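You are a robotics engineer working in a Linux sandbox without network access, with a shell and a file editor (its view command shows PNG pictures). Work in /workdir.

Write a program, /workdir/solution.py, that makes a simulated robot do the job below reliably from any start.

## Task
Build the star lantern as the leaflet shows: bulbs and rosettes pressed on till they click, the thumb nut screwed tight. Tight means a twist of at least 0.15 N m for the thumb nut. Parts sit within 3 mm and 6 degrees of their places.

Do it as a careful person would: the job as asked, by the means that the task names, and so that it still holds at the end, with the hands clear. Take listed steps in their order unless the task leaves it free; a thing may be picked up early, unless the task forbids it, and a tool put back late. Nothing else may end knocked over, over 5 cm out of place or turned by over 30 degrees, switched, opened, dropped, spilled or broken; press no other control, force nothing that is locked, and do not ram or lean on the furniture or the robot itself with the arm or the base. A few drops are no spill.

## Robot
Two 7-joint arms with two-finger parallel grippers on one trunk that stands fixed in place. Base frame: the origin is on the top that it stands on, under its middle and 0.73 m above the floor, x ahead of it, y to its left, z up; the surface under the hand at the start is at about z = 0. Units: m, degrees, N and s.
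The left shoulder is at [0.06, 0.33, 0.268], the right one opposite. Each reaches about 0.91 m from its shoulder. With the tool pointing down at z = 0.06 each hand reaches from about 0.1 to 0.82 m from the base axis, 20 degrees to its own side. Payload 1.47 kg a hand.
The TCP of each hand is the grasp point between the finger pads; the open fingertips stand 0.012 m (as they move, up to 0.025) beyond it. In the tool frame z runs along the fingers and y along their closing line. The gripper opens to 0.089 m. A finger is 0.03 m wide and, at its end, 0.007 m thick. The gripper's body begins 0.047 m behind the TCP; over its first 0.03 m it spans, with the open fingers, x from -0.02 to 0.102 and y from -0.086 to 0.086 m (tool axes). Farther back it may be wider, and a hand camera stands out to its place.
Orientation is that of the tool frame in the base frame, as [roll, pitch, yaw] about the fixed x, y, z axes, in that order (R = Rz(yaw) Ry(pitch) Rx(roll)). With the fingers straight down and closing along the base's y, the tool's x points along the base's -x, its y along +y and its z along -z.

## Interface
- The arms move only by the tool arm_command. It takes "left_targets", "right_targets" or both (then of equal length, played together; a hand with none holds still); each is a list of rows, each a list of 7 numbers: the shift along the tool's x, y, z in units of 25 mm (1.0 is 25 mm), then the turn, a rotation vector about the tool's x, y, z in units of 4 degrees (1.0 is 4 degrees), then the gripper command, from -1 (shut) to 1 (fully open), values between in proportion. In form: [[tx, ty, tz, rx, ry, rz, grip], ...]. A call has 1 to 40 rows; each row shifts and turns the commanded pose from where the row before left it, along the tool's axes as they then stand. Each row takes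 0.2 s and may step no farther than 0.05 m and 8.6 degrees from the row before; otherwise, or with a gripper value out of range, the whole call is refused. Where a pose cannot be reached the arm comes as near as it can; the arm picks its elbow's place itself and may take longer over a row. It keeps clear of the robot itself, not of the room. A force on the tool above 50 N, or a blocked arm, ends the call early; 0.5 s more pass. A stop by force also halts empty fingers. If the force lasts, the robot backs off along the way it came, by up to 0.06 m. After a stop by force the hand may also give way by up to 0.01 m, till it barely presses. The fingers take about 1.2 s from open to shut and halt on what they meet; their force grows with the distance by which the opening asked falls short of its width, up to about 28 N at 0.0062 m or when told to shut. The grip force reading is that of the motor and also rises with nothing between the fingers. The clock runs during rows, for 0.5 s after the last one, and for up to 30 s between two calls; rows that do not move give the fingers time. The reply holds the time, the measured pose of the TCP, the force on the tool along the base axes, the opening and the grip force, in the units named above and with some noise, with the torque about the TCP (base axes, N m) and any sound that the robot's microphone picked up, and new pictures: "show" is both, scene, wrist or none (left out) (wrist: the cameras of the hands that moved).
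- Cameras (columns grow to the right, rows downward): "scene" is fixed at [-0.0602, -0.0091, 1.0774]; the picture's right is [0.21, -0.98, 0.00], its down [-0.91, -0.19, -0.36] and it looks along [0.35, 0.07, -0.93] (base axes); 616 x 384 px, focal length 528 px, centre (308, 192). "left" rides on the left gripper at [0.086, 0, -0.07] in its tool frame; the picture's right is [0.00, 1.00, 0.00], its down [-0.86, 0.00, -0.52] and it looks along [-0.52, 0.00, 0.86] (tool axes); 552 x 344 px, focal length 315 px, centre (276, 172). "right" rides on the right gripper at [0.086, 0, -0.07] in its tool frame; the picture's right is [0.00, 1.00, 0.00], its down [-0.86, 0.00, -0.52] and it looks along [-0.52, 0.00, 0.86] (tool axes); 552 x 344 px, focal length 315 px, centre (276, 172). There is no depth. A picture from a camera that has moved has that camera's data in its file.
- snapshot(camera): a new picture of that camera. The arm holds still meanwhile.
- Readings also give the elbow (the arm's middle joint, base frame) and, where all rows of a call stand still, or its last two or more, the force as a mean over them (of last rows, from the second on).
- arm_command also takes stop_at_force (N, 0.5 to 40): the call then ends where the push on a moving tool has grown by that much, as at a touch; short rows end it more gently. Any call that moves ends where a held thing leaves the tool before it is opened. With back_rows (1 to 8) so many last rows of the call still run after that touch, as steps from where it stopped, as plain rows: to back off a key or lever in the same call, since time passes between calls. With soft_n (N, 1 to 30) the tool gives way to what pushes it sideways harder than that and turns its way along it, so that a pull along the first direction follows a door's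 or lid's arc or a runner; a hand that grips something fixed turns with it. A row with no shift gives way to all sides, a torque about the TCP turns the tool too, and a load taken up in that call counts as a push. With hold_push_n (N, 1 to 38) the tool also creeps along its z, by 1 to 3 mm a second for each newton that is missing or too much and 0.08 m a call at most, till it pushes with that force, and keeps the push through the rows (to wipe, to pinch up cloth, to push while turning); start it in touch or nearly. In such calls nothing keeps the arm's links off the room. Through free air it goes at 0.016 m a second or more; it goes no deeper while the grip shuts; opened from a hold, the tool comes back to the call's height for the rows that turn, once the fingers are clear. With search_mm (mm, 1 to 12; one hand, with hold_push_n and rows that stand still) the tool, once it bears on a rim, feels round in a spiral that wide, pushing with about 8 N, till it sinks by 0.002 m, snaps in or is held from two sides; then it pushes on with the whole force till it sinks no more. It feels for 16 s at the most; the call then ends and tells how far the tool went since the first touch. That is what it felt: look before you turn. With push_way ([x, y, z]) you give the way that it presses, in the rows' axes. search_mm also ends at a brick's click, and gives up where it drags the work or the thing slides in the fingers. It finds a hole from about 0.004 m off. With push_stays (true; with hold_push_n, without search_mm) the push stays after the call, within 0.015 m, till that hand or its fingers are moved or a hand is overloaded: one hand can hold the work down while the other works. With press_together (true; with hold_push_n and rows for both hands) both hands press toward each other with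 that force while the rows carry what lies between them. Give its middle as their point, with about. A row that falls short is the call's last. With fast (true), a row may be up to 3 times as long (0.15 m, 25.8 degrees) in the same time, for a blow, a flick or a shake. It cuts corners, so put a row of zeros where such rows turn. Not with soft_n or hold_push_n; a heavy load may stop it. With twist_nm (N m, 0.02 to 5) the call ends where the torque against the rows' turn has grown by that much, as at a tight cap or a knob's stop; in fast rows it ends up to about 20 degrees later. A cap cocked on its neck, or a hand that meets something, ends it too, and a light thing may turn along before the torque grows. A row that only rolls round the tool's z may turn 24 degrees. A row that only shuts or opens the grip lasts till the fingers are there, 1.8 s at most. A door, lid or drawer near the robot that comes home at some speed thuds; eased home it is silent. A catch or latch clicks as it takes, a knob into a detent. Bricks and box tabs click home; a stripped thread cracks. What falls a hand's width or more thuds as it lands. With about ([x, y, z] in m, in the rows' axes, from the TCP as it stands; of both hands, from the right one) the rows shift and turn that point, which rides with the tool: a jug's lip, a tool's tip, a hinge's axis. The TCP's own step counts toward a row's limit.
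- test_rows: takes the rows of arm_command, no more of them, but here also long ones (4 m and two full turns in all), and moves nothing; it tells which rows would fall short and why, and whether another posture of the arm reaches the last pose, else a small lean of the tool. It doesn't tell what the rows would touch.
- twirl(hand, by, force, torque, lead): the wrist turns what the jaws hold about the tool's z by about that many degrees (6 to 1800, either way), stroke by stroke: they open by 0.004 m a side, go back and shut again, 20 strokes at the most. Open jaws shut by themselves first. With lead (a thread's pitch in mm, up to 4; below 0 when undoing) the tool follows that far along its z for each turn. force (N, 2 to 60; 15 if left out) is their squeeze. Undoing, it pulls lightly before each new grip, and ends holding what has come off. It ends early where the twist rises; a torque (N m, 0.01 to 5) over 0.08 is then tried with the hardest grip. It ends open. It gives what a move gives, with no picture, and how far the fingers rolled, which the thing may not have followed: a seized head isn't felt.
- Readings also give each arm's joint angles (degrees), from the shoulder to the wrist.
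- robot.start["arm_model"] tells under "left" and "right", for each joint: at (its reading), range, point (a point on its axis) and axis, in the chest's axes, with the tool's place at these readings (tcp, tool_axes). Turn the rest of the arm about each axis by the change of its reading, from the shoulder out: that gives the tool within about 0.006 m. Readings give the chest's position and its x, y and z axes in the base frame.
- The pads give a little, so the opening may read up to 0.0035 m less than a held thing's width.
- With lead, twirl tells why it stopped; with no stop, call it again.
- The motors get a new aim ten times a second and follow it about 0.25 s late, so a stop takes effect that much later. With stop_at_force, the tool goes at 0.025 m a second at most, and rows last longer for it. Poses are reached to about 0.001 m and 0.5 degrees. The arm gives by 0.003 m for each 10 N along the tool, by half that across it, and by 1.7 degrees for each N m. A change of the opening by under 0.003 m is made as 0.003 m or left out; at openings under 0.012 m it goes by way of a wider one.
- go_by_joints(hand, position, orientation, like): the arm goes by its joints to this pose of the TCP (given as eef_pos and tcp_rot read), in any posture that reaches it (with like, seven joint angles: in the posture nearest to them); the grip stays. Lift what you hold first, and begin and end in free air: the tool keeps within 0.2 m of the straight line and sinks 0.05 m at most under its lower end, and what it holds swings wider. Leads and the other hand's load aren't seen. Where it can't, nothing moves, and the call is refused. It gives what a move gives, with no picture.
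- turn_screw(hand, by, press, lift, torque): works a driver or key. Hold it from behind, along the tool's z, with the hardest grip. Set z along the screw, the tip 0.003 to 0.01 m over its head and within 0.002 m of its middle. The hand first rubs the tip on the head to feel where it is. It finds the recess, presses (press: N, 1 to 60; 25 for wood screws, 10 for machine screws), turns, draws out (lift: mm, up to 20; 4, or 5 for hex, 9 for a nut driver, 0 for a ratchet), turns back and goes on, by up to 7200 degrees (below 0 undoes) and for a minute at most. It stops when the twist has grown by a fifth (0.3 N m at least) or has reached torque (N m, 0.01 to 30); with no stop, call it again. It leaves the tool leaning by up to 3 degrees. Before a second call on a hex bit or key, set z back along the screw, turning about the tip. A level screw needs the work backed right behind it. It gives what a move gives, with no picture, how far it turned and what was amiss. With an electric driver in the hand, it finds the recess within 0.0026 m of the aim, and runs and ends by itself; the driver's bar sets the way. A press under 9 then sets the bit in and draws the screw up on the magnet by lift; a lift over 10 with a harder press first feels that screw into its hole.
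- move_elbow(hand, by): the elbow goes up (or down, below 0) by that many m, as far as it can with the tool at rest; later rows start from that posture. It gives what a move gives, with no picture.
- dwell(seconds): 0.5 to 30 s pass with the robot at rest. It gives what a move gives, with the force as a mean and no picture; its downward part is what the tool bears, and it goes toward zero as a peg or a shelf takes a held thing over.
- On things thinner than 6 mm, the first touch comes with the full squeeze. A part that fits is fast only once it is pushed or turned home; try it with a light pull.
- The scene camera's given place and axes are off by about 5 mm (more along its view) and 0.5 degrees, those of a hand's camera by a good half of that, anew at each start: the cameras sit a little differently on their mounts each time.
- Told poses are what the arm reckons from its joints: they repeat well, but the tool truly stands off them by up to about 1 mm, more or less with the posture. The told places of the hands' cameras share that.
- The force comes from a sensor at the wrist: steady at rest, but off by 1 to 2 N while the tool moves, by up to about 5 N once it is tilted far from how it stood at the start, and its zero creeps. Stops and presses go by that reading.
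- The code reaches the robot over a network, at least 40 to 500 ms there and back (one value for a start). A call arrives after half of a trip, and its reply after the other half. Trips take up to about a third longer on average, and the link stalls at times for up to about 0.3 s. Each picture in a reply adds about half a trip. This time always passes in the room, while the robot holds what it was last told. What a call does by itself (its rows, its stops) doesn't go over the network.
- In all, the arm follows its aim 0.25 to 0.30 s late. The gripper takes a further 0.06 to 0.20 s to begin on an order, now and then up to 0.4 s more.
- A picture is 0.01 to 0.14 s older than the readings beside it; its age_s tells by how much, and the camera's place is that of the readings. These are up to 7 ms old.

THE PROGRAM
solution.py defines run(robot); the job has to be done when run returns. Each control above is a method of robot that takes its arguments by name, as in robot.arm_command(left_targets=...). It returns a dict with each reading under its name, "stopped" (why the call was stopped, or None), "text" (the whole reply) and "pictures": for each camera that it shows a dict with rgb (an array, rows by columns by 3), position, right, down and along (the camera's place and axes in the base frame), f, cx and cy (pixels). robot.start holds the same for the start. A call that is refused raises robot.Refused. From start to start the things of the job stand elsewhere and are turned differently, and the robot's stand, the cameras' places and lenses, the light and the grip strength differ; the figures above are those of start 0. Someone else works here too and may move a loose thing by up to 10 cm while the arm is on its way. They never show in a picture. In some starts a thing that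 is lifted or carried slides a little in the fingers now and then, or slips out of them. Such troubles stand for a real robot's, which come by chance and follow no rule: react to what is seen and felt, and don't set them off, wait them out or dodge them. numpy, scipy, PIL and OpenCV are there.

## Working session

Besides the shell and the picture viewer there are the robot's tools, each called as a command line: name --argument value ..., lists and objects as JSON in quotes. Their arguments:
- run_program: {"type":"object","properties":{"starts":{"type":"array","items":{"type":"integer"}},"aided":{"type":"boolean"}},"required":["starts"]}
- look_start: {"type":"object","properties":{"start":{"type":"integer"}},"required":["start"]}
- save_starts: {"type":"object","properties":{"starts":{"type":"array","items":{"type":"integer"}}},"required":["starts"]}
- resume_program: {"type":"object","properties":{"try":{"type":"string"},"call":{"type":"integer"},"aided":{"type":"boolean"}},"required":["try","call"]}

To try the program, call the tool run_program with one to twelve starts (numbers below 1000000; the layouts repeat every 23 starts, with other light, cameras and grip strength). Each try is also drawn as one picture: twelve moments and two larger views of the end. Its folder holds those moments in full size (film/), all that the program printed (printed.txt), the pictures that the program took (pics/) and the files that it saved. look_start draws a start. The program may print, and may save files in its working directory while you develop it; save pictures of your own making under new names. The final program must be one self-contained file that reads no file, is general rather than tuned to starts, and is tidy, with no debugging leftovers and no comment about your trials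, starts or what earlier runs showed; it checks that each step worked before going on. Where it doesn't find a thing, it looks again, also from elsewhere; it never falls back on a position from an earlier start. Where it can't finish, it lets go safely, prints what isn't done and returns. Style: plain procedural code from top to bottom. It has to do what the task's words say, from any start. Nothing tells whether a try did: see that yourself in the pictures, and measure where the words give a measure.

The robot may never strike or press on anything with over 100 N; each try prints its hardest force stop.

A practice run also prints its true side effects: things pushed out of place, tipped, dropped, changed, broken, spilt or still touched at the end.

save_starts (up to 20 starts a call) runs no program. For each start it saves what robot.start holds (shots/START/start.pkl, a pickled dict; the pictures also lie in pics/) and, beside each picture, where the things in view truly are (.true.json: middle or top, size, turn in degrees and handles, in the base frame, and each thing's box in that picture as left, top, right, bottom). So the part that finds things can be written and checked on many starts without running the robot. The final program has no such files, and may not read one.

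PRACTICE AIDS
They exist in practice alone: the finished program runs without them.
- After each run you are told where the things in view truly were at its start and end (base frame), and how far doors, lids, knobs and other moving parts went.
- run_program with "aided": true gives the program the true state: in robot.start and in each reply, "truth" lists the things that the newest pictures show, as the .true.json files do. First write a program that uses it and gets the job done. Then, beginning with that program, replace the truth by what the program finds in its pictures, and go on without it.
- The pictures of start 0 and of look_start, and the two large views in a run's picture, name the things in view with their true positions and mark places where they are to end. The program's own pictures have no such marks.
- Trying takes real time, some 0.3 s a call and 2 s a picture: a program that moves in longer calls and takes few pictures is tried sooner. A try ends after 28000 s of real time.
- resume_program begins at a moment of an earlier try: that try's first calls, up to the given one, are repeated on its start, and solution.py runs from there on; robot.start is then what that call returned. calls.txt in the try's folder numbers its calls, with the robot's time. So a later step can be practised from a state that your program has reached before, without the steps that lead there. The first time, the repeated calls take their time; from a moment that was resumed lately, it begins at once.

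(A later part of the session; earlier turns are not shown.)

```bash
cd /workdir && cat src/2_arm.py
```

```text
# ---------------------------------------------------------------- the arms' kinematics

def tool_pose(hand):
    reply = LINK['reply']
    return np.array(reply[hand + '_eef_pos']), Rot.from_euler('xyz', reply[hand + '_tcp_rot'], degrees=True).as_matrix()


def load_pose(hand):
    """Where the held part is now, going by where it sat in the fingers when they took it."""
    (p, R), load = tool_pose(hand), ARM[hand]['load']
    axes = R @ load['axes']
    if axes[2, 2] > 0.99:
        return np.r_[p + R @ load['at'], Rot.from_matrix(axes).as_euler('ZYX', degrees=True)]
    return np.r_[p + R @ load['at'], bearing(axes[:, 1]) - 90, np.degrees(np.arctan2(-axes[2, 0], axes[2, 2])), 0]


def joints(hand):
    return np.array(LINK['reply'][hand + '_joint angles'])


def wrist_angle(hand):
    """The last joint's angle, counted about the tool's z."""
    return joints(hand)[6] * np.sign(ARM[hand]['axes'][6] @ ARM[hand]['tool axes'][:, 2])


def tip_length(opening):
    """How far the fingertips stand beyond the TCP; they swing on links as the jaws move."""
    return np.sqrt(0.0547 ** 2 - (opening / 2 - 0.0094) ** 2) - 0.0297


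def forward(hand, q):
    """For each row of joint angles: the TCP, the tool's axes, and each joint's point and axis."""
    arm, q = ARM[hand], np.atleast_2d(q)
    R, shift = np.tile(np.eye(3), (len(q), 1, 1)), np.zeros((len(q), 3))
    points, axes = [], []
    for j in range(7):
        points.append(R @ arm['points'][j] + shift)
        axes.append(R @ arm['axes'][j])
        R = R @ Rot.from_rotvec(np.outer(q[:, j] - arm['at'][j], arm['axes'][j]), degrees=True).as_matrix()
        shift = points[-1] - R @ arm['points'][j]
    return R @ arm['tcp'] + shift, R @ arm['tool axes'], np.stack(points, 1), np.stack(axes, 1)


def postures(hand, p, R, seed=None):
    """Elbow-up joint angles for many tool poses at once, and which of the poses they reach."""
    arm = ARM[hand]
    low, high = arm['range'][:, 0] + 5, arm['range'][:, 1] - 5
    if seed is None:
        seed = np.tile([0., 10, 0, 115, 0, 55, 0], (len(p), 1))
        seed[:, 0] = arm['axes'][0, 2] * bearing(p - 0.2 * R[:, :, 2] - arm['points'][0])
        _, start, _, axes = forward(hand, seed)
        seed[:, 6] = axes[:, 6, 2] * wrap(bearing(R[:, :, 1]) - bearing(start[:, :, 1]))
    q = seed
    for i in range(50):
        q = np.clip(q, low, high)
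        tcp, tool, points, axes = forward(hand, q)
        miss = np.hstack([p - tcp, 0.25 * Rot.from_matrix(R @ tool.transpose(0, 2, 1)).as_rotvec()])
        J = np.concatenate([np.cross(axes, tcp[:, None] - points), 0.25 * axes], 2)
        pull = np.radians(np.clip(q, low + 10, high - 10) - q * [1, 1, 1.3, 1, 1, 1, 1]) * (0.3 if i < 35 else 0)
        rest = miss - np.einsum('nji,nj->ni', J, pull)
        step = pull + (J @ np.linalg.solve(J.transpose(0, 2, 1) @ J + 2e-4 * np.eye(6), rest[..., None]))[..., 0]
        q = q + np.degrees(step / np.maximum(1, np.abs(step).max(1, keepdims=True) / 0.3))
    return np.clip(q, low, high), np.linalg.norm(miss, axis=1) < 5e-4


def body_balls(hand, q, opening, laden=False):
    """Balls that fill the arm from the shoulder to the fingertips: their centres for each posture, and their radii."""
    tcp, tool, points, axes = forward(hand, q)
    shoulder, elbow, wrist = points[:, 1], points[:, 3], points[:, 5]
    _, out2, upper, out4, fore, out6, _ = -SIDE[hand] * axes.transpose(1, 0, 2)
    balls = [(shoulder, 0.06), (shoulder - 0.07 * UP, 0.055), (shoulder + 0.075 * out2, 0.06),
             (shoulder + 0.075 * out2 + 0.07 * upper, 0.05), (shoulder + 0.03 * out2 + 0.13 * upper, 0.06),
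             (shoulder + 0.2 * upper, 0.05), (elbow, 0.058), (elbow - 0.065 * out4, 0.055),
             (wrist - 0.27 * fore - 0.06 * out4, 0.05), (wrist - 0.22 * fore - 0.02 * out4, 0.052),
             (wrist - 0.16 * fore, 0.046), (wrist - 0.1 * fore + 0.015 * out6, 0.046),
             (wrist - 0.05 * fore + 0.055 * out6, 0.035), (wrist + 0.055 * out6, 0.045), (wrist, 0.048)]
    half, tip = opening / 2, tip_length(opening)
    finger = [(0, 0.02, -0.1, 0.038), (0, 0.03, -0.068, 0.027), (0, half + 0.025, -0.06, 0.022),
              (0, half + 0.02, tip - 0.064, 0.02)]
    finger += [(x, half + 0.0065, tip - z, 0.009) for x in (-0.009, 0.009) for z in (0.04, 0.025)]
    finger += [(x, half + 0.0035, tip - z, 0.0045) for x in (-0.0115, 0, 0.0115) for z in (0.013, 0.005)]
    hand_balls = [(0, 0, -0.25, 0.048), (0, 0, -0.19, 0.045), (0, 0, -0.135, 0.042), (0.06, 0, -0.1, 0.018), (*CAMERA_AT, 0.026)]
    hand_balls += [(x, side * y, z, r) for x, y, z, r in finger for side in (1, -1)]
    hand_balls += [(x, 0, 0.035, 0.02) for x in (-0.04, 0, 0.04) if laden]
    balls += [(tcp + tool @ ball[:3], ball[3]) for ball in hand_balls]
    return np.stack([centre for centre, _ in balls], 1), np.array([radius for _, radius in balls])


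def posts_of(kind, pose):
    """Upright cylinders (x, y, radius, top) that cover a part."""
    if kind == 'star point':
        body = [(x, 0.0205 - 0.36 * x, KINDS[kind]['body']) for x in (-0.014, 0.002, 0.016, 0.028, 0.038, 0.046, 0.052)]
        fin = [(x, 0.006, KINDS[kind]['top']) for x in (-0.007, 0, 0.007)]
        return [(*placed(pose, [x, 0, 0])[:2], radius, pose[2] + top) for x, radius, top in body + fin]
    body = placed(pose, shape(kind))
    centre = (body.max(0) + body.min(0))[:2] / 2
    return [(*centre, np.linalg.norm(body[:, :2] - centre, axis=1).max(), body[:, 2].max())]


def posts(ignore=None):
    """Upright cylinders for everything known to stand on the table."""
    found = [(0, 0, 0.05, 0.11), (-0.07, 0, 0.045, 0.11)]
    for arm in ARM.values():
        found += [(*arm['points'][0, :2], 0.064, 0.012), (*arm['points'][0, :2], 0.055, 0.22)]
    if SCENE['frame'] is not None:
        found.append((*SCENE['frame'][:2], 0.005, STUD_TOP))
    for part in SCENE['loose']:
        found += posts_of(part['kind'], part['pose']) if part is not ignore else []
    for kind, number in SCENE['filled']:
        found += posts_of(kind, seat_pose(kind, number)) if (kind, number) != ignore else []
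    return np.array(found + [(*thing, 0.035) for thing in SCENE['others']])


def room_to_robot(hand, balls, other_posture):
    """For each posture, the room between the arm and its own shoulder, the other arm and the camera mast."""
    centres, radii = balls
    own = np.linalg.norm(centres[:, 12:, None] - centres[:, None, :6], axis=3) - radii[:6] - radii[12:, None] - 0.005
    fixed, sizes = body_balls(OTHER[hand], other_posture, ARM[OTHER[hand]]['opening'])
    mast = np.linspace([0, 0, 0.1], [-0.17, 0, 0.8], 15)
    fixed, sizes = np.vstack([fixed[0], mast]), np.r_[sizes + 0.01, [0.035] * 14, 0.15]
    rest = np.linalg.norm(centres[:, :, None] - fixed, axis=3) - sizes - radii[:, None]
    return np.minimum(own.min((1, 2)), rest.min((1, 2)))


def room_to_bases(hand, q):
    """For each posture, the room between the hand and the arms' bases. The robot reckons it with the jaws wide open."""
    centres, radii = body_balls(hand, q, FULL_OPENING)
    bases = np.array([arm['points'][0, :2] for arm in ARM.values()])
    aside = np.linalg.norm(centres[:, 15:, None, :2] - bases, axis=3).min(2) - 0.053
    return (np.hypot(np.maximum(aside, 0), np.maximum(centres[:, 15:, 2] - 0.2, 0)) - radii[15:]).min(1)


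def room_to_things(balls, ignore=None):
    """For each posture, the room between the arm and the table, the things on it and the wall."""
    centres, radii = balls[0][:, 6:], balls[1][6:]
    gaps = [centres[..., 2] + np.where(radii > 0.01, -0.008, 1)]
    standing = posts(ignore)
    aside = np.linalg.norm(centres[:, :, None, :2] - standing[:, :2], axis=3) - standing[:, 2]
    gaps.append(np.hypot(np.maximum(aside, 0), np.maximum(centres[..., 2:] - standing[:, 3], 0)).min(2))
    if SCENE['leaflet'] is not None:
        axes = turned(SCENE['leaflet'][3])
        behind, across, height = np.moveaxis((centres - SCENE['leaflet'][:3]) @ axes, 2, 0)
        slope = np.arctan2(LEAFLET_HEIGHT, LEAFLET_LEAN)
        before = np.maximum(height * np.cos(slope) - behind * np.sin(slope), height - LEAFLET_HEIGHT)
        gaps.append(np.hypot(np.maximum(before, 0), np.maximum(np.abs(across) - LEAFLET_WIDTH / 2, 0)) - 0.012)
        gaps.append(LEAFLET_DEPTH + 0.03 - behind)
        # Beyond the outermost parts the table belongs to other work, which may stand tall.
        spread = ([part['pose'][:2] for part in SCENE['loose']] + SCENE['table'] - SCENE['leaflet'][:2]) @ axes[:2, 1]
        gaps.append(np.maximum(np.minimum(across - min(spread), max(spread) - across) + 0.11, height - 0.29))
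        ring = np.linalg.norm(centres[..., :2] - SCENE['frame'][:2], axis=2) - FRAME_RADIUS
        gaps.append(np.hypot(np.maximum(ring, 0), np.maximum(height - 0.02, 0)) + (radii < 0.01))
    return (np.min(gaps, 0) - radii).min(1)


# ---------------------------------------------------------------- moving

def send(hand, rows, **options):
    """Plays rows of (shift, turn) in the tool's axes, with the hand's present opening."""
    grip = float(np.clip(2 * ARM[hand]['opening'] / FULL_OPENING - 1, -1, 1))
    rows = [(np.asarray(row) / [0.025, 0.025, 0.025, 4, 4, 4]).tolist() + [grip] for row in rows]
    return received(hand, LINK['robot'].arm_command(**{hand + '_targets': rows}, **options))


def received(hand, reply):
    LINK['reply'] = reply
    LINK['clicks'] += any(line.startswith('heard') and ('snap' in line or 'click' in line) for line in reply['text'].split('\n'))
    if reply['stopped'] or np.linalg.norm(tool_pose(hand)[0] - ARM[hand]['aim'][0]) > 0.004 + 0.001 * np.linalg.norm(felt(hand)):
        ARM[hand]['aim'] = tool_pose(hand)
    return reply


def glide(hand, p, R=None, step=0.03, **options):
    """Moves the tool along a straight line. True if it arrives."""
    start, axes = ARM[hand]['aim']
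    R = axes if R is None else R
    turn = Rot.from_matrix(axes.T @ R).as_rotvec(degrees=True)
    count = min(int(max(np.linalg.norm(p - start) / step, np.linalg.norm(turn) / 5)) + 1, 40)
    rows = [np.r_[(p - start) @ axes @ Rot.from_rotvec(turn * i / count, degrees=True).as_matrix(), turn] / count
            for i in range(count)]
    ARM[hand]['aim'] = p, R
    reply = send(hand, rows, **options)
    return not reply['stopped'] and np.linalg.norm(tool_pose(hand)[0] - p) < 0.004


def roll(hand, angle, step, lead=0, **options):
    """Turns the tool about its own axis, advancing by `lead` for each full turn."""
    p, R = ARM[hand]['aim']
    count = int(abs(angle) / step) + 1
    ARM[hand]['aim'] = p + R[:, 2] * lead * angle / 360, R @ turned(angle)
    return send(hand, [np.array([0, 0, lead / 360, 0, 0, 1]) * angle / count] * count, **options)


def rise(hand, height=TRAVEL_HEIGHT):
    p = ARM[hand]['aim'][0]
    return p[2] > height - 0.002 or glide(hand, np.r_[p[:2], height], step=0.015)


def felt(hand):
    return np.array(LINK['reply'][hand + '_contact_force'])


def push(hand, force):
    """One step towards bearing down with this force and with none sideways. A loaded arm gives outward as well as upward."""
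    p, now = ARM[hand]['aim'][0], felt(hand)
    give = 0.00042 * (UP + 0.45 * toward(bearing(p - ARM[hand]['points'][0])))
    glide(hand, p + (now[2] - force) * give + 0.00022 * now * [1, 1, 0], step=0.003)


def ease_off(hand):
    """Takes all load off the tool."""
    for _ in range(8):
        if abs(felt(hand)[2]) > 2.5 or np.linalg.norm(felt(hand)) > 5:
            push(hand, -np.sign(felt(hand)[2]))
    ARM[hand]['aim'] = tool_pose(hand)


def set_opening(hand, opening):
    """Moves the jaws and returns the width at which they end."""
    if opening != ARM[hand]['opening']:
        ARM[hand]['opening'] = opening
        send(hand, np.zeros((1, 6)))
    return LINK['reply'][hand + '_width']


def swing(hand, q):
    """Goes to a posture by the joints, in free air. True if it arrives."""
    (p,), (R,), _, _ = forward(hand, q)
    orientation = Rot.from_matrix(R).as_euler('xyz', degrees=True)
    try:
        reply = LINK['robot'].go_by_joints(hand=hand, position=p.tolist(), orientation=orientation.tolist(), like=q.tolist())
    except LINK['robot'].Refused:
        return False
    ARM[hand]['aim'] = p, R
    received(hand, reply)
    return np.linalg.norm(tool_pose(hand)[0] - p) < 0.01


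def travel(hand, q):
    """Goes to a posture on a clear way, over raised postures if need be. True if it arrives."""
    now = joints(hand)
    if np.abs(q - now).max() < 10 and np.ptp(forward(hand, [now, q])[0], axis=0).max() < 0.003:
        return True
    first, last = (np.array([end[0], -20, 0, 112, 0, 88, end[6]]) for end in (now, q))
    arches = [[(now + q) / 2 * (1 - lift) + (first + last) / 2 * lift, q] for lift in (0.25, 0.5, 1)]
    for route in ([q], *arches, [last, q], [first, q], [first, last, q]):
        way = np.vstack([np.linspace(a, b, 20) for a, b in zip([now] + route, route)])
        balls = body_balls(hand, way, LINK['reply'][hand + '_width'], ARM[hand]['load'] is not None)
        room = np.minimum(room_to_things(balls), room_to_robot(hand, balls, joints(OTHER[hand])))
        height = forward(hand, way)[0][:, 2]
        if height.min() > min(TRAVEL_HEIGHT - 0.01, *height[[0, -1]]) - 0.005 and room.min() > min(0.012, *room[[0, -1]]) - 0.002:
            return all(swing(hand, posture) for posture in route)
    return False


def parking_posture(hand, outward):
    """The arm folded high over its base and turned `outward` from straight ahead."""
    return np.array([ARM[hand]['axes'][0, 2] * SIDE[hand] * outward, -38, 0, 120, 0, 98, 0])


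def ranked(plans, ignore=None):
    """The plans that the arms can follow with room to spare, best first.

    A plan has a hand, an opening, a cost, and tool poses that are joined by straight lines.
    """
    usable = []
    for hand, opening in sorted({(plan['hand'], plan['opening']) for plan in plans}):
        mine = [plan for plan in plans if (plan['hand'], plan['opening']) == (hand, opening)]
        path, reached = [], True
        for stage in zip(*[plan['poses'] for plan in mine]):
            q, ok = postures(hand, np.array([p for p, _ in stage]), np.array([R for _, R in stage]), path[-1] if path else None)
            path.append(q)
            reached &= ok & (np.abs(q - path[0]).max(1) < 60)
        path = np.array(path)
        to_limit = np.minimum(path - ARM[hand]['range'][:, 0], ARM[hand]['range'][:, 1] - path).min((0, 2))
        strain = np.maximum(0, 1 - to_limit / 25) + np.maximum(0, 1 - path[..., 5].min(0) / 20)
        strain += np.abs(path[..., 2]).max(0) / 40 + np.abs(path[0] - joints(hand)).max(1) / 600
        balls = body_balls(hand, path.reshape(-1, 7), opening)
        parkings = [parking_posture(OTHER[hand], outward) for outward in (55, 20, 130)]
        rooms = [np.minimum(room_to_things(balls, ignore), room_to_bases(hand, path.reshape(-1, 7)))]
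        rooms += [room_to_robot(hand, balls, parked) for parked in parkings]
        rooms = np.reshape(rooms, (len(rooms), len(path), -1)).min(1)
        crowding = np.where(rooms > 0, 1.5 * np.maximum(0, 1 - rooms / 0.02) + np.maximum(0, 1 - rooms / 0.004), np.inf)
        bother = crowding[1:] + [[0.1 * i + 0.2 * (np.abs(parked - joints(OTHER[hand])).max() > 5)] for i, parked in enumerate(parkings)]
        cost = strain + crowding[0] + bother.min(0)
        usable += [dict(mine[i], q=path[0, i], parked=parkings[bother[:, i].argmin()], cost=mine[i]['cost'] + cost[i])
                   for i in np.flatnonzero(reached & np.isfinite(cost))]
    return sorted(usable, key=lambda plan: plan['cost'])


def in_reach(hand, poses):
    """Asks the robot whether straight lines through these poses can be followed."""
    rows, grip = [], 2 * ARM[hand]['opening'] / FULL_OPENING - 1
    for (start, axes), (p, R) in zip([ARM[hand]['aim']] + poses, poses):
        turn = Rot.from_matrix(axes.T @ R).as_rotvec(degrees=True)
        rows.append(np.r_[(p - start) @ axes / 0.025, turn / 4, grip].tolist())
    return 'fall short' not in LINK['robot'].test_rows(**{hand + '_targets': rows})['text']


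def begin(plans, ignore=None):
    """Parks the idle arm and takes the other to the first pose of the best plan that works. Returns that plan or None."""
    tried = []
    for plan in ranked(plans, ignore):
        hand = plan['hand']
        if len(tried) > 15 or any(hand == old['hand'] and np.abs(plan['q'] - old['q']).max() < 20 for old in tried):
            continue
        tried.append(plan)
        if ARM[hand]['load'] is None:
            set_opening(hand, plan['opening'])
        parked = travel(OTHER[hand], plan['parked']) or (travel(hand, parking_posture(hand, 0)) and travel(OTHER[hand], plan['parked']))
        if parked and travel(hand, plan['q']) and in_reach(hand, plan['poses']):
            return plan
    return None
```

```bash
cd /workdir && cat src/3_vision.py
```

```text
# ---------------------------------------------------------------- pictures

def camera(view):
    """The camera's corrected place and axes (rows: right, down, along)."""
    fix = ARM[view['hand']]['camera fix']
    return view['place'] + fix[:3] @ view['axes'], Rot.from_rotvec(fix[3:], degrees=True).as_matrix() @ view['axes']


def project(view, points):
    place, axes = camera(view)
    seen = (points - place) @ axes.T
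    return view['f'] * seen[..., :2] / np.maximum(seen[..., 2:], 0.01) + view['centre']


def on_plane(view, pixels, height):
    place, axes = camera(view)
    flat = (pixels - view['centre']) / view['f']
    rays = flat @ axes[:2] + axes[2]
    return place + rays * (height - place[2]) / np.minimum(rays[..., 2:], -0.01)


def sample(image, pixels, smooth=cv2.INTER_LINEAR):
    """The image's values at these pixels, 0 outside it."""
    grid = np.clip(pixels, -1e4, 1e4).astype(np.float32).reshape(-1, pixels.shape[-2], 2)
    return cv2.remap(image, grid, None, smooth).reshape(pixels.shape[:-1] + image.shape[2:])


def hull(pixels):
    return cv2.convexHull(np.asarray(pixels, np.float32))[:, 0]


def paint(mask, pixels, value):
    cv2.fillConvexPoly(mask, np.round(hull(pixels)).astype(np.int32), value)


def make_view(hand, reply):
    """A hand camera's picture with its colour classes and the mask of what the fingers leave free."""
    picture = reply['pictures'][hand]
    axes = Rot.from_matrix([picture['right'], picture['down'], picture['along']]).as_matrix()
    view = dict(hand=hand, place=np.array(picture['position']), axes=axes, f=picture['f'],
                centre=np.array([picture['cx'], picture['cy']]) - 0.5)
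    rgb = cv2.GaussianBlur(picture['rgb'].astype(np.float32), (0, 0), 0.7) + 1
    coarse = rgb[::4, ::4].reshape(-1, 3)
    tints = coarse / coarse.mean(1, keepdims=True)
    spread = np.ptp(tints, axis=1)
    view['rgb'] = rgb = rgb / np.median(tints[spread <= max(0.25, spread.min())], 0)
    view['grey'] = rgb.mean(2)
    hue, saturation, value = cv2.split(cv2.cvtColor(rgb, cv2.COLOR_RGB2HSV))
    vivid = saturation * value / (value + 10)
    view['green'] = np.float32((hue > 85) & (hue < 175) & (vivid > 0.2))
    view['red'] = np.float32(((hue < 20) | (hue > 330)) & (vivid > 0.24))
    view['gold'] = np.float32((hue >= 20) & (hue < 68) & (vivid > 0.33))
    view['blue'] = np.float32((hue > 200) & (hue < 250) & (vivid > 0.45))
    view['coloured'] = view['green'] + view['red'] + view['gold']
    view['red'] = np.maximum(view['red'], view['gold'] * cv2.dilate(view['red'], np.ones((7, 7))))  # with its gold trim

    p, R = tool_pose(hand)
    half = reply[hand + '_width'] / 2
    tip = tip_length(2 * half)
    free = np.ones(hue.shape, np.float32)
    for side in (1, -1):
        for x, thick, end in ((0.0155, 0.0075, tip), (0.0155, 0.014, tip - 0.016), (0.019, 0.04, tip - 0.046)):
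            box = np.array([(a, side * b, c) for a in (-x, x) for b in (half, half + thick) for c in (-0.05, end)])
            paint(free, project(view, p + box @ R.T), 0)
    view['free'] = cv2.erode(free, np.ones((5, 5)), borderValue=0)
    view['held'] = [(ARM[hand]['load']['kind'], load_pose(hand))] if ARM[hand]['load'] else []
    return view


def find_edges(view, colour, pixels, normals, reach):
    """Where, along each normal, a thing of this colour ends. Returns the edges, which were found and which are in sight."""
    steps = np.arange(-reach - 2.5, reach + 2.6, 0.5)
    spots = pixels[:, None] + steps[:, None] * normals[:, None]
    rgb, free = sample(view['rgb'], spots, cv2.INTER_CUBIC), sample(view['free'], spots) > 0.99
    change = np.linalg.norm(rgb[:, 5:-3] - rgb[:, 3:-5], axis=2)
    if colour == 'white':
        grey, plain = rgb.mean(2), sample(view['coloured'], spots) < 0.1
        gate = (grey[:, :-8] > 1.15 * grey[:, 8:]) & plain[:, :-8] & plain[:, 8:]
    else:
        member = sample(view[colour], spots)
        gate = member[:, :-8] - member[:, 8:] > 0.4
    before, here, after = change[:, :-2], change[:, 1:-1], change[:, 2:]
    strength = here * ((gate & free[:, :-8] & free[:, 8:])[:, 1:-1] & (here >= before) & (here >= after))
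    best = np.arange(len(pixels)), strength.argmax(1)
    bend = np.minimum(before[best] - 2 * here[best] + after[best], -1e-6)
    offset = steps[best[1] + 5] + np.clip(0.25 * (before[best] - after[best]) / bend, -0.5, 0.5)
    middle = len(steps) // 2
    return pixels + offset[:, None] * normals, strength[best] > 4, free[:, middle - 5] & free[:, middle + 5]


def image_normals(view, points, along, outward):
    """Unit normals in the picture for edges that run `along`, on their `outward` side."""
    pixels = project(view, points)
    normals = (project(view, points + 1e-4 * along) - pixels)[:, ::-1] * [1, -1]
    normals /= np.linalg.norm(normals, axis=1, keepdims=True) + 1e-12
    return normals * np.sign(np.sum((project(view, points + 1e-4 * outward) - pixels) * normals, 1, keepdims=True))


def covered(view, frame):
    """The mask of what the held part and the parts on the frame hide, with a margin."""
    mask = np.zeros_like(view['free'])
    for kind, pose in [(kind, seat_pose(kind, number, frame)) for kind, number in SCENE['filled']] + view['held']:
        paint(mask, project(view, placed(pose, shape(kind))), 1)
    return cv2.dilate(mask, np.ones((7, 7)))


def outline(view, kind, pose):
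    """The edges that the thing makes in this view, as (colour inside, points in its own axes, normals in the picture)."""
    R = turned(*pose[3:])
    if kind == 'frame':
        points, outward = frame_outline()
        world = placed(pose, points)
        normals = image_normals(view, world, np.cross(UP, outward) @ R.T, outward @ R.T)
        wall = np.sum((project(view, world - PLATE_TOP * UP) - project(view, world)) * normals, 1)
        sharp = ((wall < 0.3) | (wall > 3.5)) & (sample(covered(view, pose), project(view, world)) == 0)
        return [('white', points[sharp], normals[sharp])]
    body = shape(kind)
    pixels = project(view, placed(pose, body))
    order = cv2.convexHull(pixels.astype(np.float32), returnPoints=False)[:, 0]
    following = np.roll(order, -1)
    sides = pixels[following] - pixels[order]
    lengths = np.linalg.norm(sides, axis=1)
    where = np.interp((np.arange(90) + 0.5) / 90, np.r_[0, lengths.cumsum()] / lengths.sum(), np.arange(len(order) + 1))
    i, share = where.astype(int), where[:, None] % 1
    points = body[order[i]] * (1 - share) + body[following[i]] * share
    normals = (sides / lengths[:, None])[i, ::-1] * [1, -1]
    if kind == 'bulb':
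        radial = toward(np.arange(0, 360, 8))
        seam = KINDS[kind]['width'] / 2 * radial + SOCKET_LENGTH * UP
        sight = (camera(view)[0] - pose[:3]) @ R
        front = radial @ sight > 0.15 * np.linalg.norm(sight)
        across = image_normals(view, placed(pose, seam), np.cross(UP, radial) @ R.T, R[:, 2])
        socket, glass = points[:, 2] < SOCKET_LENGTH - 0.0005, points[:, 2] > SOCKET_LENGTH + 0.001
        groups = [('green', points[socket], normals[socket]), ('green', seam[front], across[front]),
                  ('white', points[glass], normals[glass])]
        return [group for group in groups if len(group[1])]
    return [(KINDS[kind]['colour'], points, normals)]


def fit(views, kind, guess, doubt, reach=10, camera_doubt=None):
    """Fits a thing's outline to the pictures' edges; `doubt` tells how unsure each number of the guessed pose is.

    With `camera_doubt` the camera's correction is fitted too. Returns the pose and the share of the outline that fits.
    """
    arm = ARM[views[0]['hand']]
    x = np.zeros(6 if camera_doubt is None else 12)

    def misses(x, matches):
        if camera_doubt is not None:
            arm['camera fix'] = x[6:] * camera_doubt
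        pose = guess + x[:6] * doubt
        return np.concatenate([np.sum((project(view, placed(pose, points)) - edges) * normals, 1)
                               for view, points, edges, normals in matches])

    def costs(x, matches, scale):
        miss = misses(x, matches)
        return np.r_[np.sign(miss) * np.sqrt(np.log1p((miss / scale) ** 2)) * scale, 0.7 * x]

    for span in (reach, reach, 5, 3, 2):
        matches, in_sight, pose = [], 0, guess + x[:6] * doubt
        for view in views:
            for colour, points, normals in outline(view, kind, pose):
                edges, found, visible = find_edges(view, colour, project(view, placed(pose, points)), normals, span)
                matches.append((view, points[found], edges[found], normals[found]))
                in_sight += np.sum(visible | found)
        x = least_squares(costs, x, args=(matches, span / 4), max_nfev=15).x
    return guess + x[:6] * doubt, np.sum(np.abs(misses(x, matches)) < 1.2) / max(in_sight, 20)


def contrast(view, points, outward, step):
    """How much brighter the picture is just inside these edge points than just outside; 0 where they are hidden."""
    inside, outside = project(view, points - step * outward), project(view, points + step * outward)
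    ratio = np.log((sample(view['grey'], inside) + 1) / (sample(view['grey'], outside) + 1))
    return np.clip(ratio, -0.35, 0.35) * (sample(view['free'], inside) * sample(view['free'], outside) > 0.99)


def find_frame(views):
    """The frame's pose from the view that shows it best, or None."""
    cell = 0.002
    radius = cell * np.hypot(*np.mgrid[-64:65, -64:65])
    ring, around = np.abs(radius - 0.110) < 0.004, np.abs(radius - 0.122) < 0.004
    template = np.float32(ring / ring.sum() - around / around.sum())
    x, y = np.mgrid[0:0.8:cell, -0.55:0.55:cell]
    plane = np.stack([x, y, 0 * x + PLATE_TOP], -1)
    points, outward = frame_outline()
    eye = toward(np.arange(-90, 91, 15))
    angles = np.arange(0, 360, 1.5)
    turns = np.array([turned(a).T for a in angles])
    best, best_score = None, 0
    for view in views:
        pixels = project(view, plane)
        seen = sample(view['free'], pixels) > 0.99
        white = np.log(sample(view['rgb'].min(2), pixels) + 1)
        raised = np.clip(cv2.morphologyEx(np.where(seen, white, 6), cv2.MORPH_TOPHAT, np.ones((13, 13))), 0, 0.3) * seen
        response = cv2.filter2D(np.float32(raised), -1, template)
        centre = plane[np.unravel_index(response.argmax(), response.shape)] - PLATE_TOP * UP
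        if response.max() < 0.08:
            continue
        spokes = np.abs(contrast(view, centre + points @ turns, outward @ turns, 0.003)).mean(1)
        hanger = centre + (0.012 * eye + [0.121, 0, PLATE_TOP]) @ turns
        hanger = np.max([contrast(v, hanger, eye @ turns, 0.004).mean(1) for v in views], 0)
        guess = np.array([*centre, angles[np.argmax(spokes + 0.2 * hanger)], 0, 0])
        pose, share = fit([view], 'frame', guess, np.array([0.01, 0.01, 0.003, 3, 0, 0]), reach=5)
        if share > 0.35 and share * response.max() > best_score:
            best, best_score = pose, share * response.max()
    return best


def find_leaflet(views):
    """The pose of the middle of the leaflet's lower edge, its x axis pointing behind it, or None."""
    half, t = LEAFLET_WIDTH / 2, np.linspace(0.03, 0.97, 16)[:, None]
    rise, across = np.array([LEAFLET_LEAN, 0, LEAFLET_HEIGHT]), np.array([0., 1, 0])
    points = np.vstack([(2 * t - 1) * half * across, half * across + t * rise / 2, -half * across + t * rise / 2])
    outward = np.repeat([-rise / np.linalg.norm(rise), across, -across], len(t), 0)
    best, score = np.r_[SCENE['frame'][:2] + [0.2, 0], 0], 0
    for spans, counts, step in (((0.15, 0.25, 24), (26, 35, 17), 0.01), ((0.012, 0.016, 3), (9, 9, 9), 0.004)):
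        grid = np.meshgrid(*[np.linspace(-s, s, n) for s, n in zip(spans, counts)])
        trials = best + np.stack(grid, -1).reshape(-1, 3)
        turns = Rot.from_euler('z', -trials[:, 2:], degrees=True).as_matrix()
        edges, normals = points @ turns + (trials * [1, 1, 0])[:, None], outward @ turns
        scores = sum(contrast(view, edges, normals, step).mean(1) for view in views)
        best, score = trials[scores.argmax()], scores.max()
    return np.array([best[0], best[1], 0, best[2], 0, 0]) if score > 0.25 else None


def open_table(view):
    """The mask of where loose parts can be seen."""
    mask = view['free'].copy()
    section = ((-0.005, 0), (LEAFLET_DEPTH, 0), (LEAFLET_LEAN, LEAFLET_HEIGHT + 0.005))
    wedge = [(x, side * (LEAFLET_WIDTH / 2 + 0.003), z) for x, z in section for side in (1, -1)]
    paint(mask, project(view, placed(SCENE['leaflet'], wedge)), 0)
    return mask * (1 - covered(view, SCENE['frame']))


def middle_of(polygon):
    m = cv2.moments(polygon)
    return np.array([m['m10'], m['m01']]) / max(m['m00'], 1e-9)


def blobs(view, colour, table):
    """The convex outlines of this colour's patches that lie wholly in sight."""
    mask = cv2.morphologyEx(view[colour], cv2.MORPH_CLOSE, np.ones((3, 3)) if view['place'][2] > 0.3 else np.ones((7, 7)))
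    contours, _ = cv2.findContours(np.uint8(mask * table), cv2.RETR_EXTERNAL, cv2.CHAIN_APPROX_NONE)
    inner = cv2.erode(table, np.ones((3, 3)), borderValue=0)
    whole = [c[:, 0] for c in contours if len(c) >= 8 and inner[c[:, 0, 1], c[:, 0, 0]].mean() > 0.85]
    return [hull(np.vstack([c + d for d in ((0.3, 0), (-0.3, 0), (0, 0.3), (0, -0.3))])) for c in whole]


def match_blob(view, kind, blob):
    """The resting pose in which a part of this kind looks most like the blob, and how alike they are (0 to 1)."""
    body, centre, area = shape(kind), middle_of(blob), cv2.contourArea(blob)
    best, best_score = None, 0
    for yaw in range(0, 360, 6 if kind == 'star point' else 360):
        pose = np.array([0., 0, 0, yaw, 0, 0])
        middle = placed(pose, body).mean(0)
        spot = on_plane(view, centre, middle[2])
        pose[:3] += spot - middle
        pose[:3] += spot - on_plane(view, middle_of(hull(project(view, placed(pose, body)))), middle[2])
        drawn = hull(project(view, placed(pose, body)))
        if not 0.3 < area / max(cv2.contourArea(drawn), 1) < 2.5:
            break
        shared = min(cv2.intersectConvexConvex(drawn, blob)[0], area, cv2.contourArea(drawn))
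        score = shared / (area + cv2.contourArea(drawn) - shared)
        if score > best_score:
            best, best_score = pose, score
    return best, best_score


def match_bulb(view, pixel, table):
    """The pose in which a drawn bulb, standing or lying, looks most like the picture near this pixel, and how alike they are."""
    spot, body = on_plane(view, pixel, 0.008), shape('bulb')
    cell = 0.0008 * view['f'] / ((spot - view['place']) @ view['axes'][2])
    grid = pixel + cell * np.stack(np.mgrid[-32:33, -32:33][::-1], -1)
    red, green, _ = np.moveaxis(np.log(sample(view['rgb'], grid) + 3), 2, 0)
    seen = sample(table, grid) > 0.99
    if seen.mean() < 0.7:
        return None, 0
    patch = np.dstack([np.clip(1.5 * (red - np.median(red[seen])), -0.7, 0.5) * seen, np.clip(1.5 * (green - red), -0.7, 0.7) * seen])
    radius = KINDS['bulb']['width'] / 2
    best, best_score = None, 0
    for rest in [(0, 0, 0, 0)] + [(radius, yaw, 90, 0) for yaw in range(0, 360, 12)]:
        pose = np.array([0, 0, *rest], float)
        pose[:2] = (spot - placed(pose, BULB_LENGTH / 2 * UP))[:2]
        halves = [(body[body[:, 2] <= SOCKET_LENGTH], (-0.7, 0.7)), (body[body[:, 2] >= SOCKET_LENGTH], (0.5, 0))]
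        glass_nearer = (view['place'] - spot) @ turned(*pose[3:])[:, 2] > 0
        drawn = np.zeros((45, 45, 2), np.float32)
        for half, shade in halves if glass_nearer else halves[::-1]:
            paint(drawn, (project(view, placed(pose, half)) - pixel) / cell + 22, shade)
        _, score, _, corner = cv2.minMaxLoc(cv2.matchTemplate(patch, cv2.GaussianBlur(drawn, (0, 0), 1 + 0.6 / cell), cv2.TM_CCOEFF_NORMED))
        if score > best_score:
            pose[:3] += on_plane(view, pixel + cell * (np.array(corner) - 10), 0.008) - spot
            best, best_score = pose, score
    return best, best_score


def find_bulbs(view, table):
    """The bulbs in a view, looked for at green patches and at pale spots of their size."""
    size = view['f'] * KINDS['bulb']['width'] / view['place'][2]
    pale = cv2.morphologyEx(np.log(view['grey']), cv2.MORPH_TOPHAT, np.ones((int(2 * size), int(2 * size)))) > 0.25
    bulbs = []
    for mask, least in ((view['green'], 0.08), (pale, 0.15)):
        _, _, stats, middles = cv2.connectedComponentsWithStats(np.uint8(mask * table))
        for (_, _, width, height, area), pixel in zip(stats[1:], middles[1:]):
            if area > least * size ** 2 and max(width, height) < 2.2 * size and in_range(view, pixel):
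                pose, score = match_bulb(view, pixel, table)
                if score > 0.7 and all(apart(pose, bulb['pose']) > 0.008 for bulb in bulbs):
                    bulbs.append(dict(kind='bulb', pose=pose, score=score))
    return bulbs


def in_range(view, pixel):
    """Whether the table at this pixel is seen steeply enough to judge."""
    return apart(on_plane(view, pixel, 0.01), view['place']) < view['place'][2] + 0.11


def find_parts(view):
    """The kit's parts in a view, as dicts, and other coloured things, as (x, y, radius)."""
    table, parts, others = open_table(view), [], []
    for colour in ('red', 'green', 'gold', 'blue'):
        for blob in blobs(view, colour, table):
            centre = on_plane(view, middle_of(blob), 0.01)
            radius = np.linalg.norm(on_plane(view, blob, 0.01) - centre, axis=1).max()
            if radius < (0.014 if colour == 'green' else 0.009):
                continue
            paint(table, blob, 0)
            kinds = [kind for kind in KINDS if kind != 'bulb' and KINDS[kind]['colour'] == colour]
            kind, pose, score = max([(kind, *match_blob(view, kind, blob)) for kind in kinds], key=lambda m: m[2], default=(0, 0, 0))
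            if in_range(view, middle_of(blob)) and score > 0.72:
                parts.append(dict(kind=kind, pose=pose, score=score))
            elif in_range(view, middle_of(blob)) and 0.016 < radius < 0.045:
                others.append((*centre[:2], radius))
    return parts + find_bulbs(view, table), others
```

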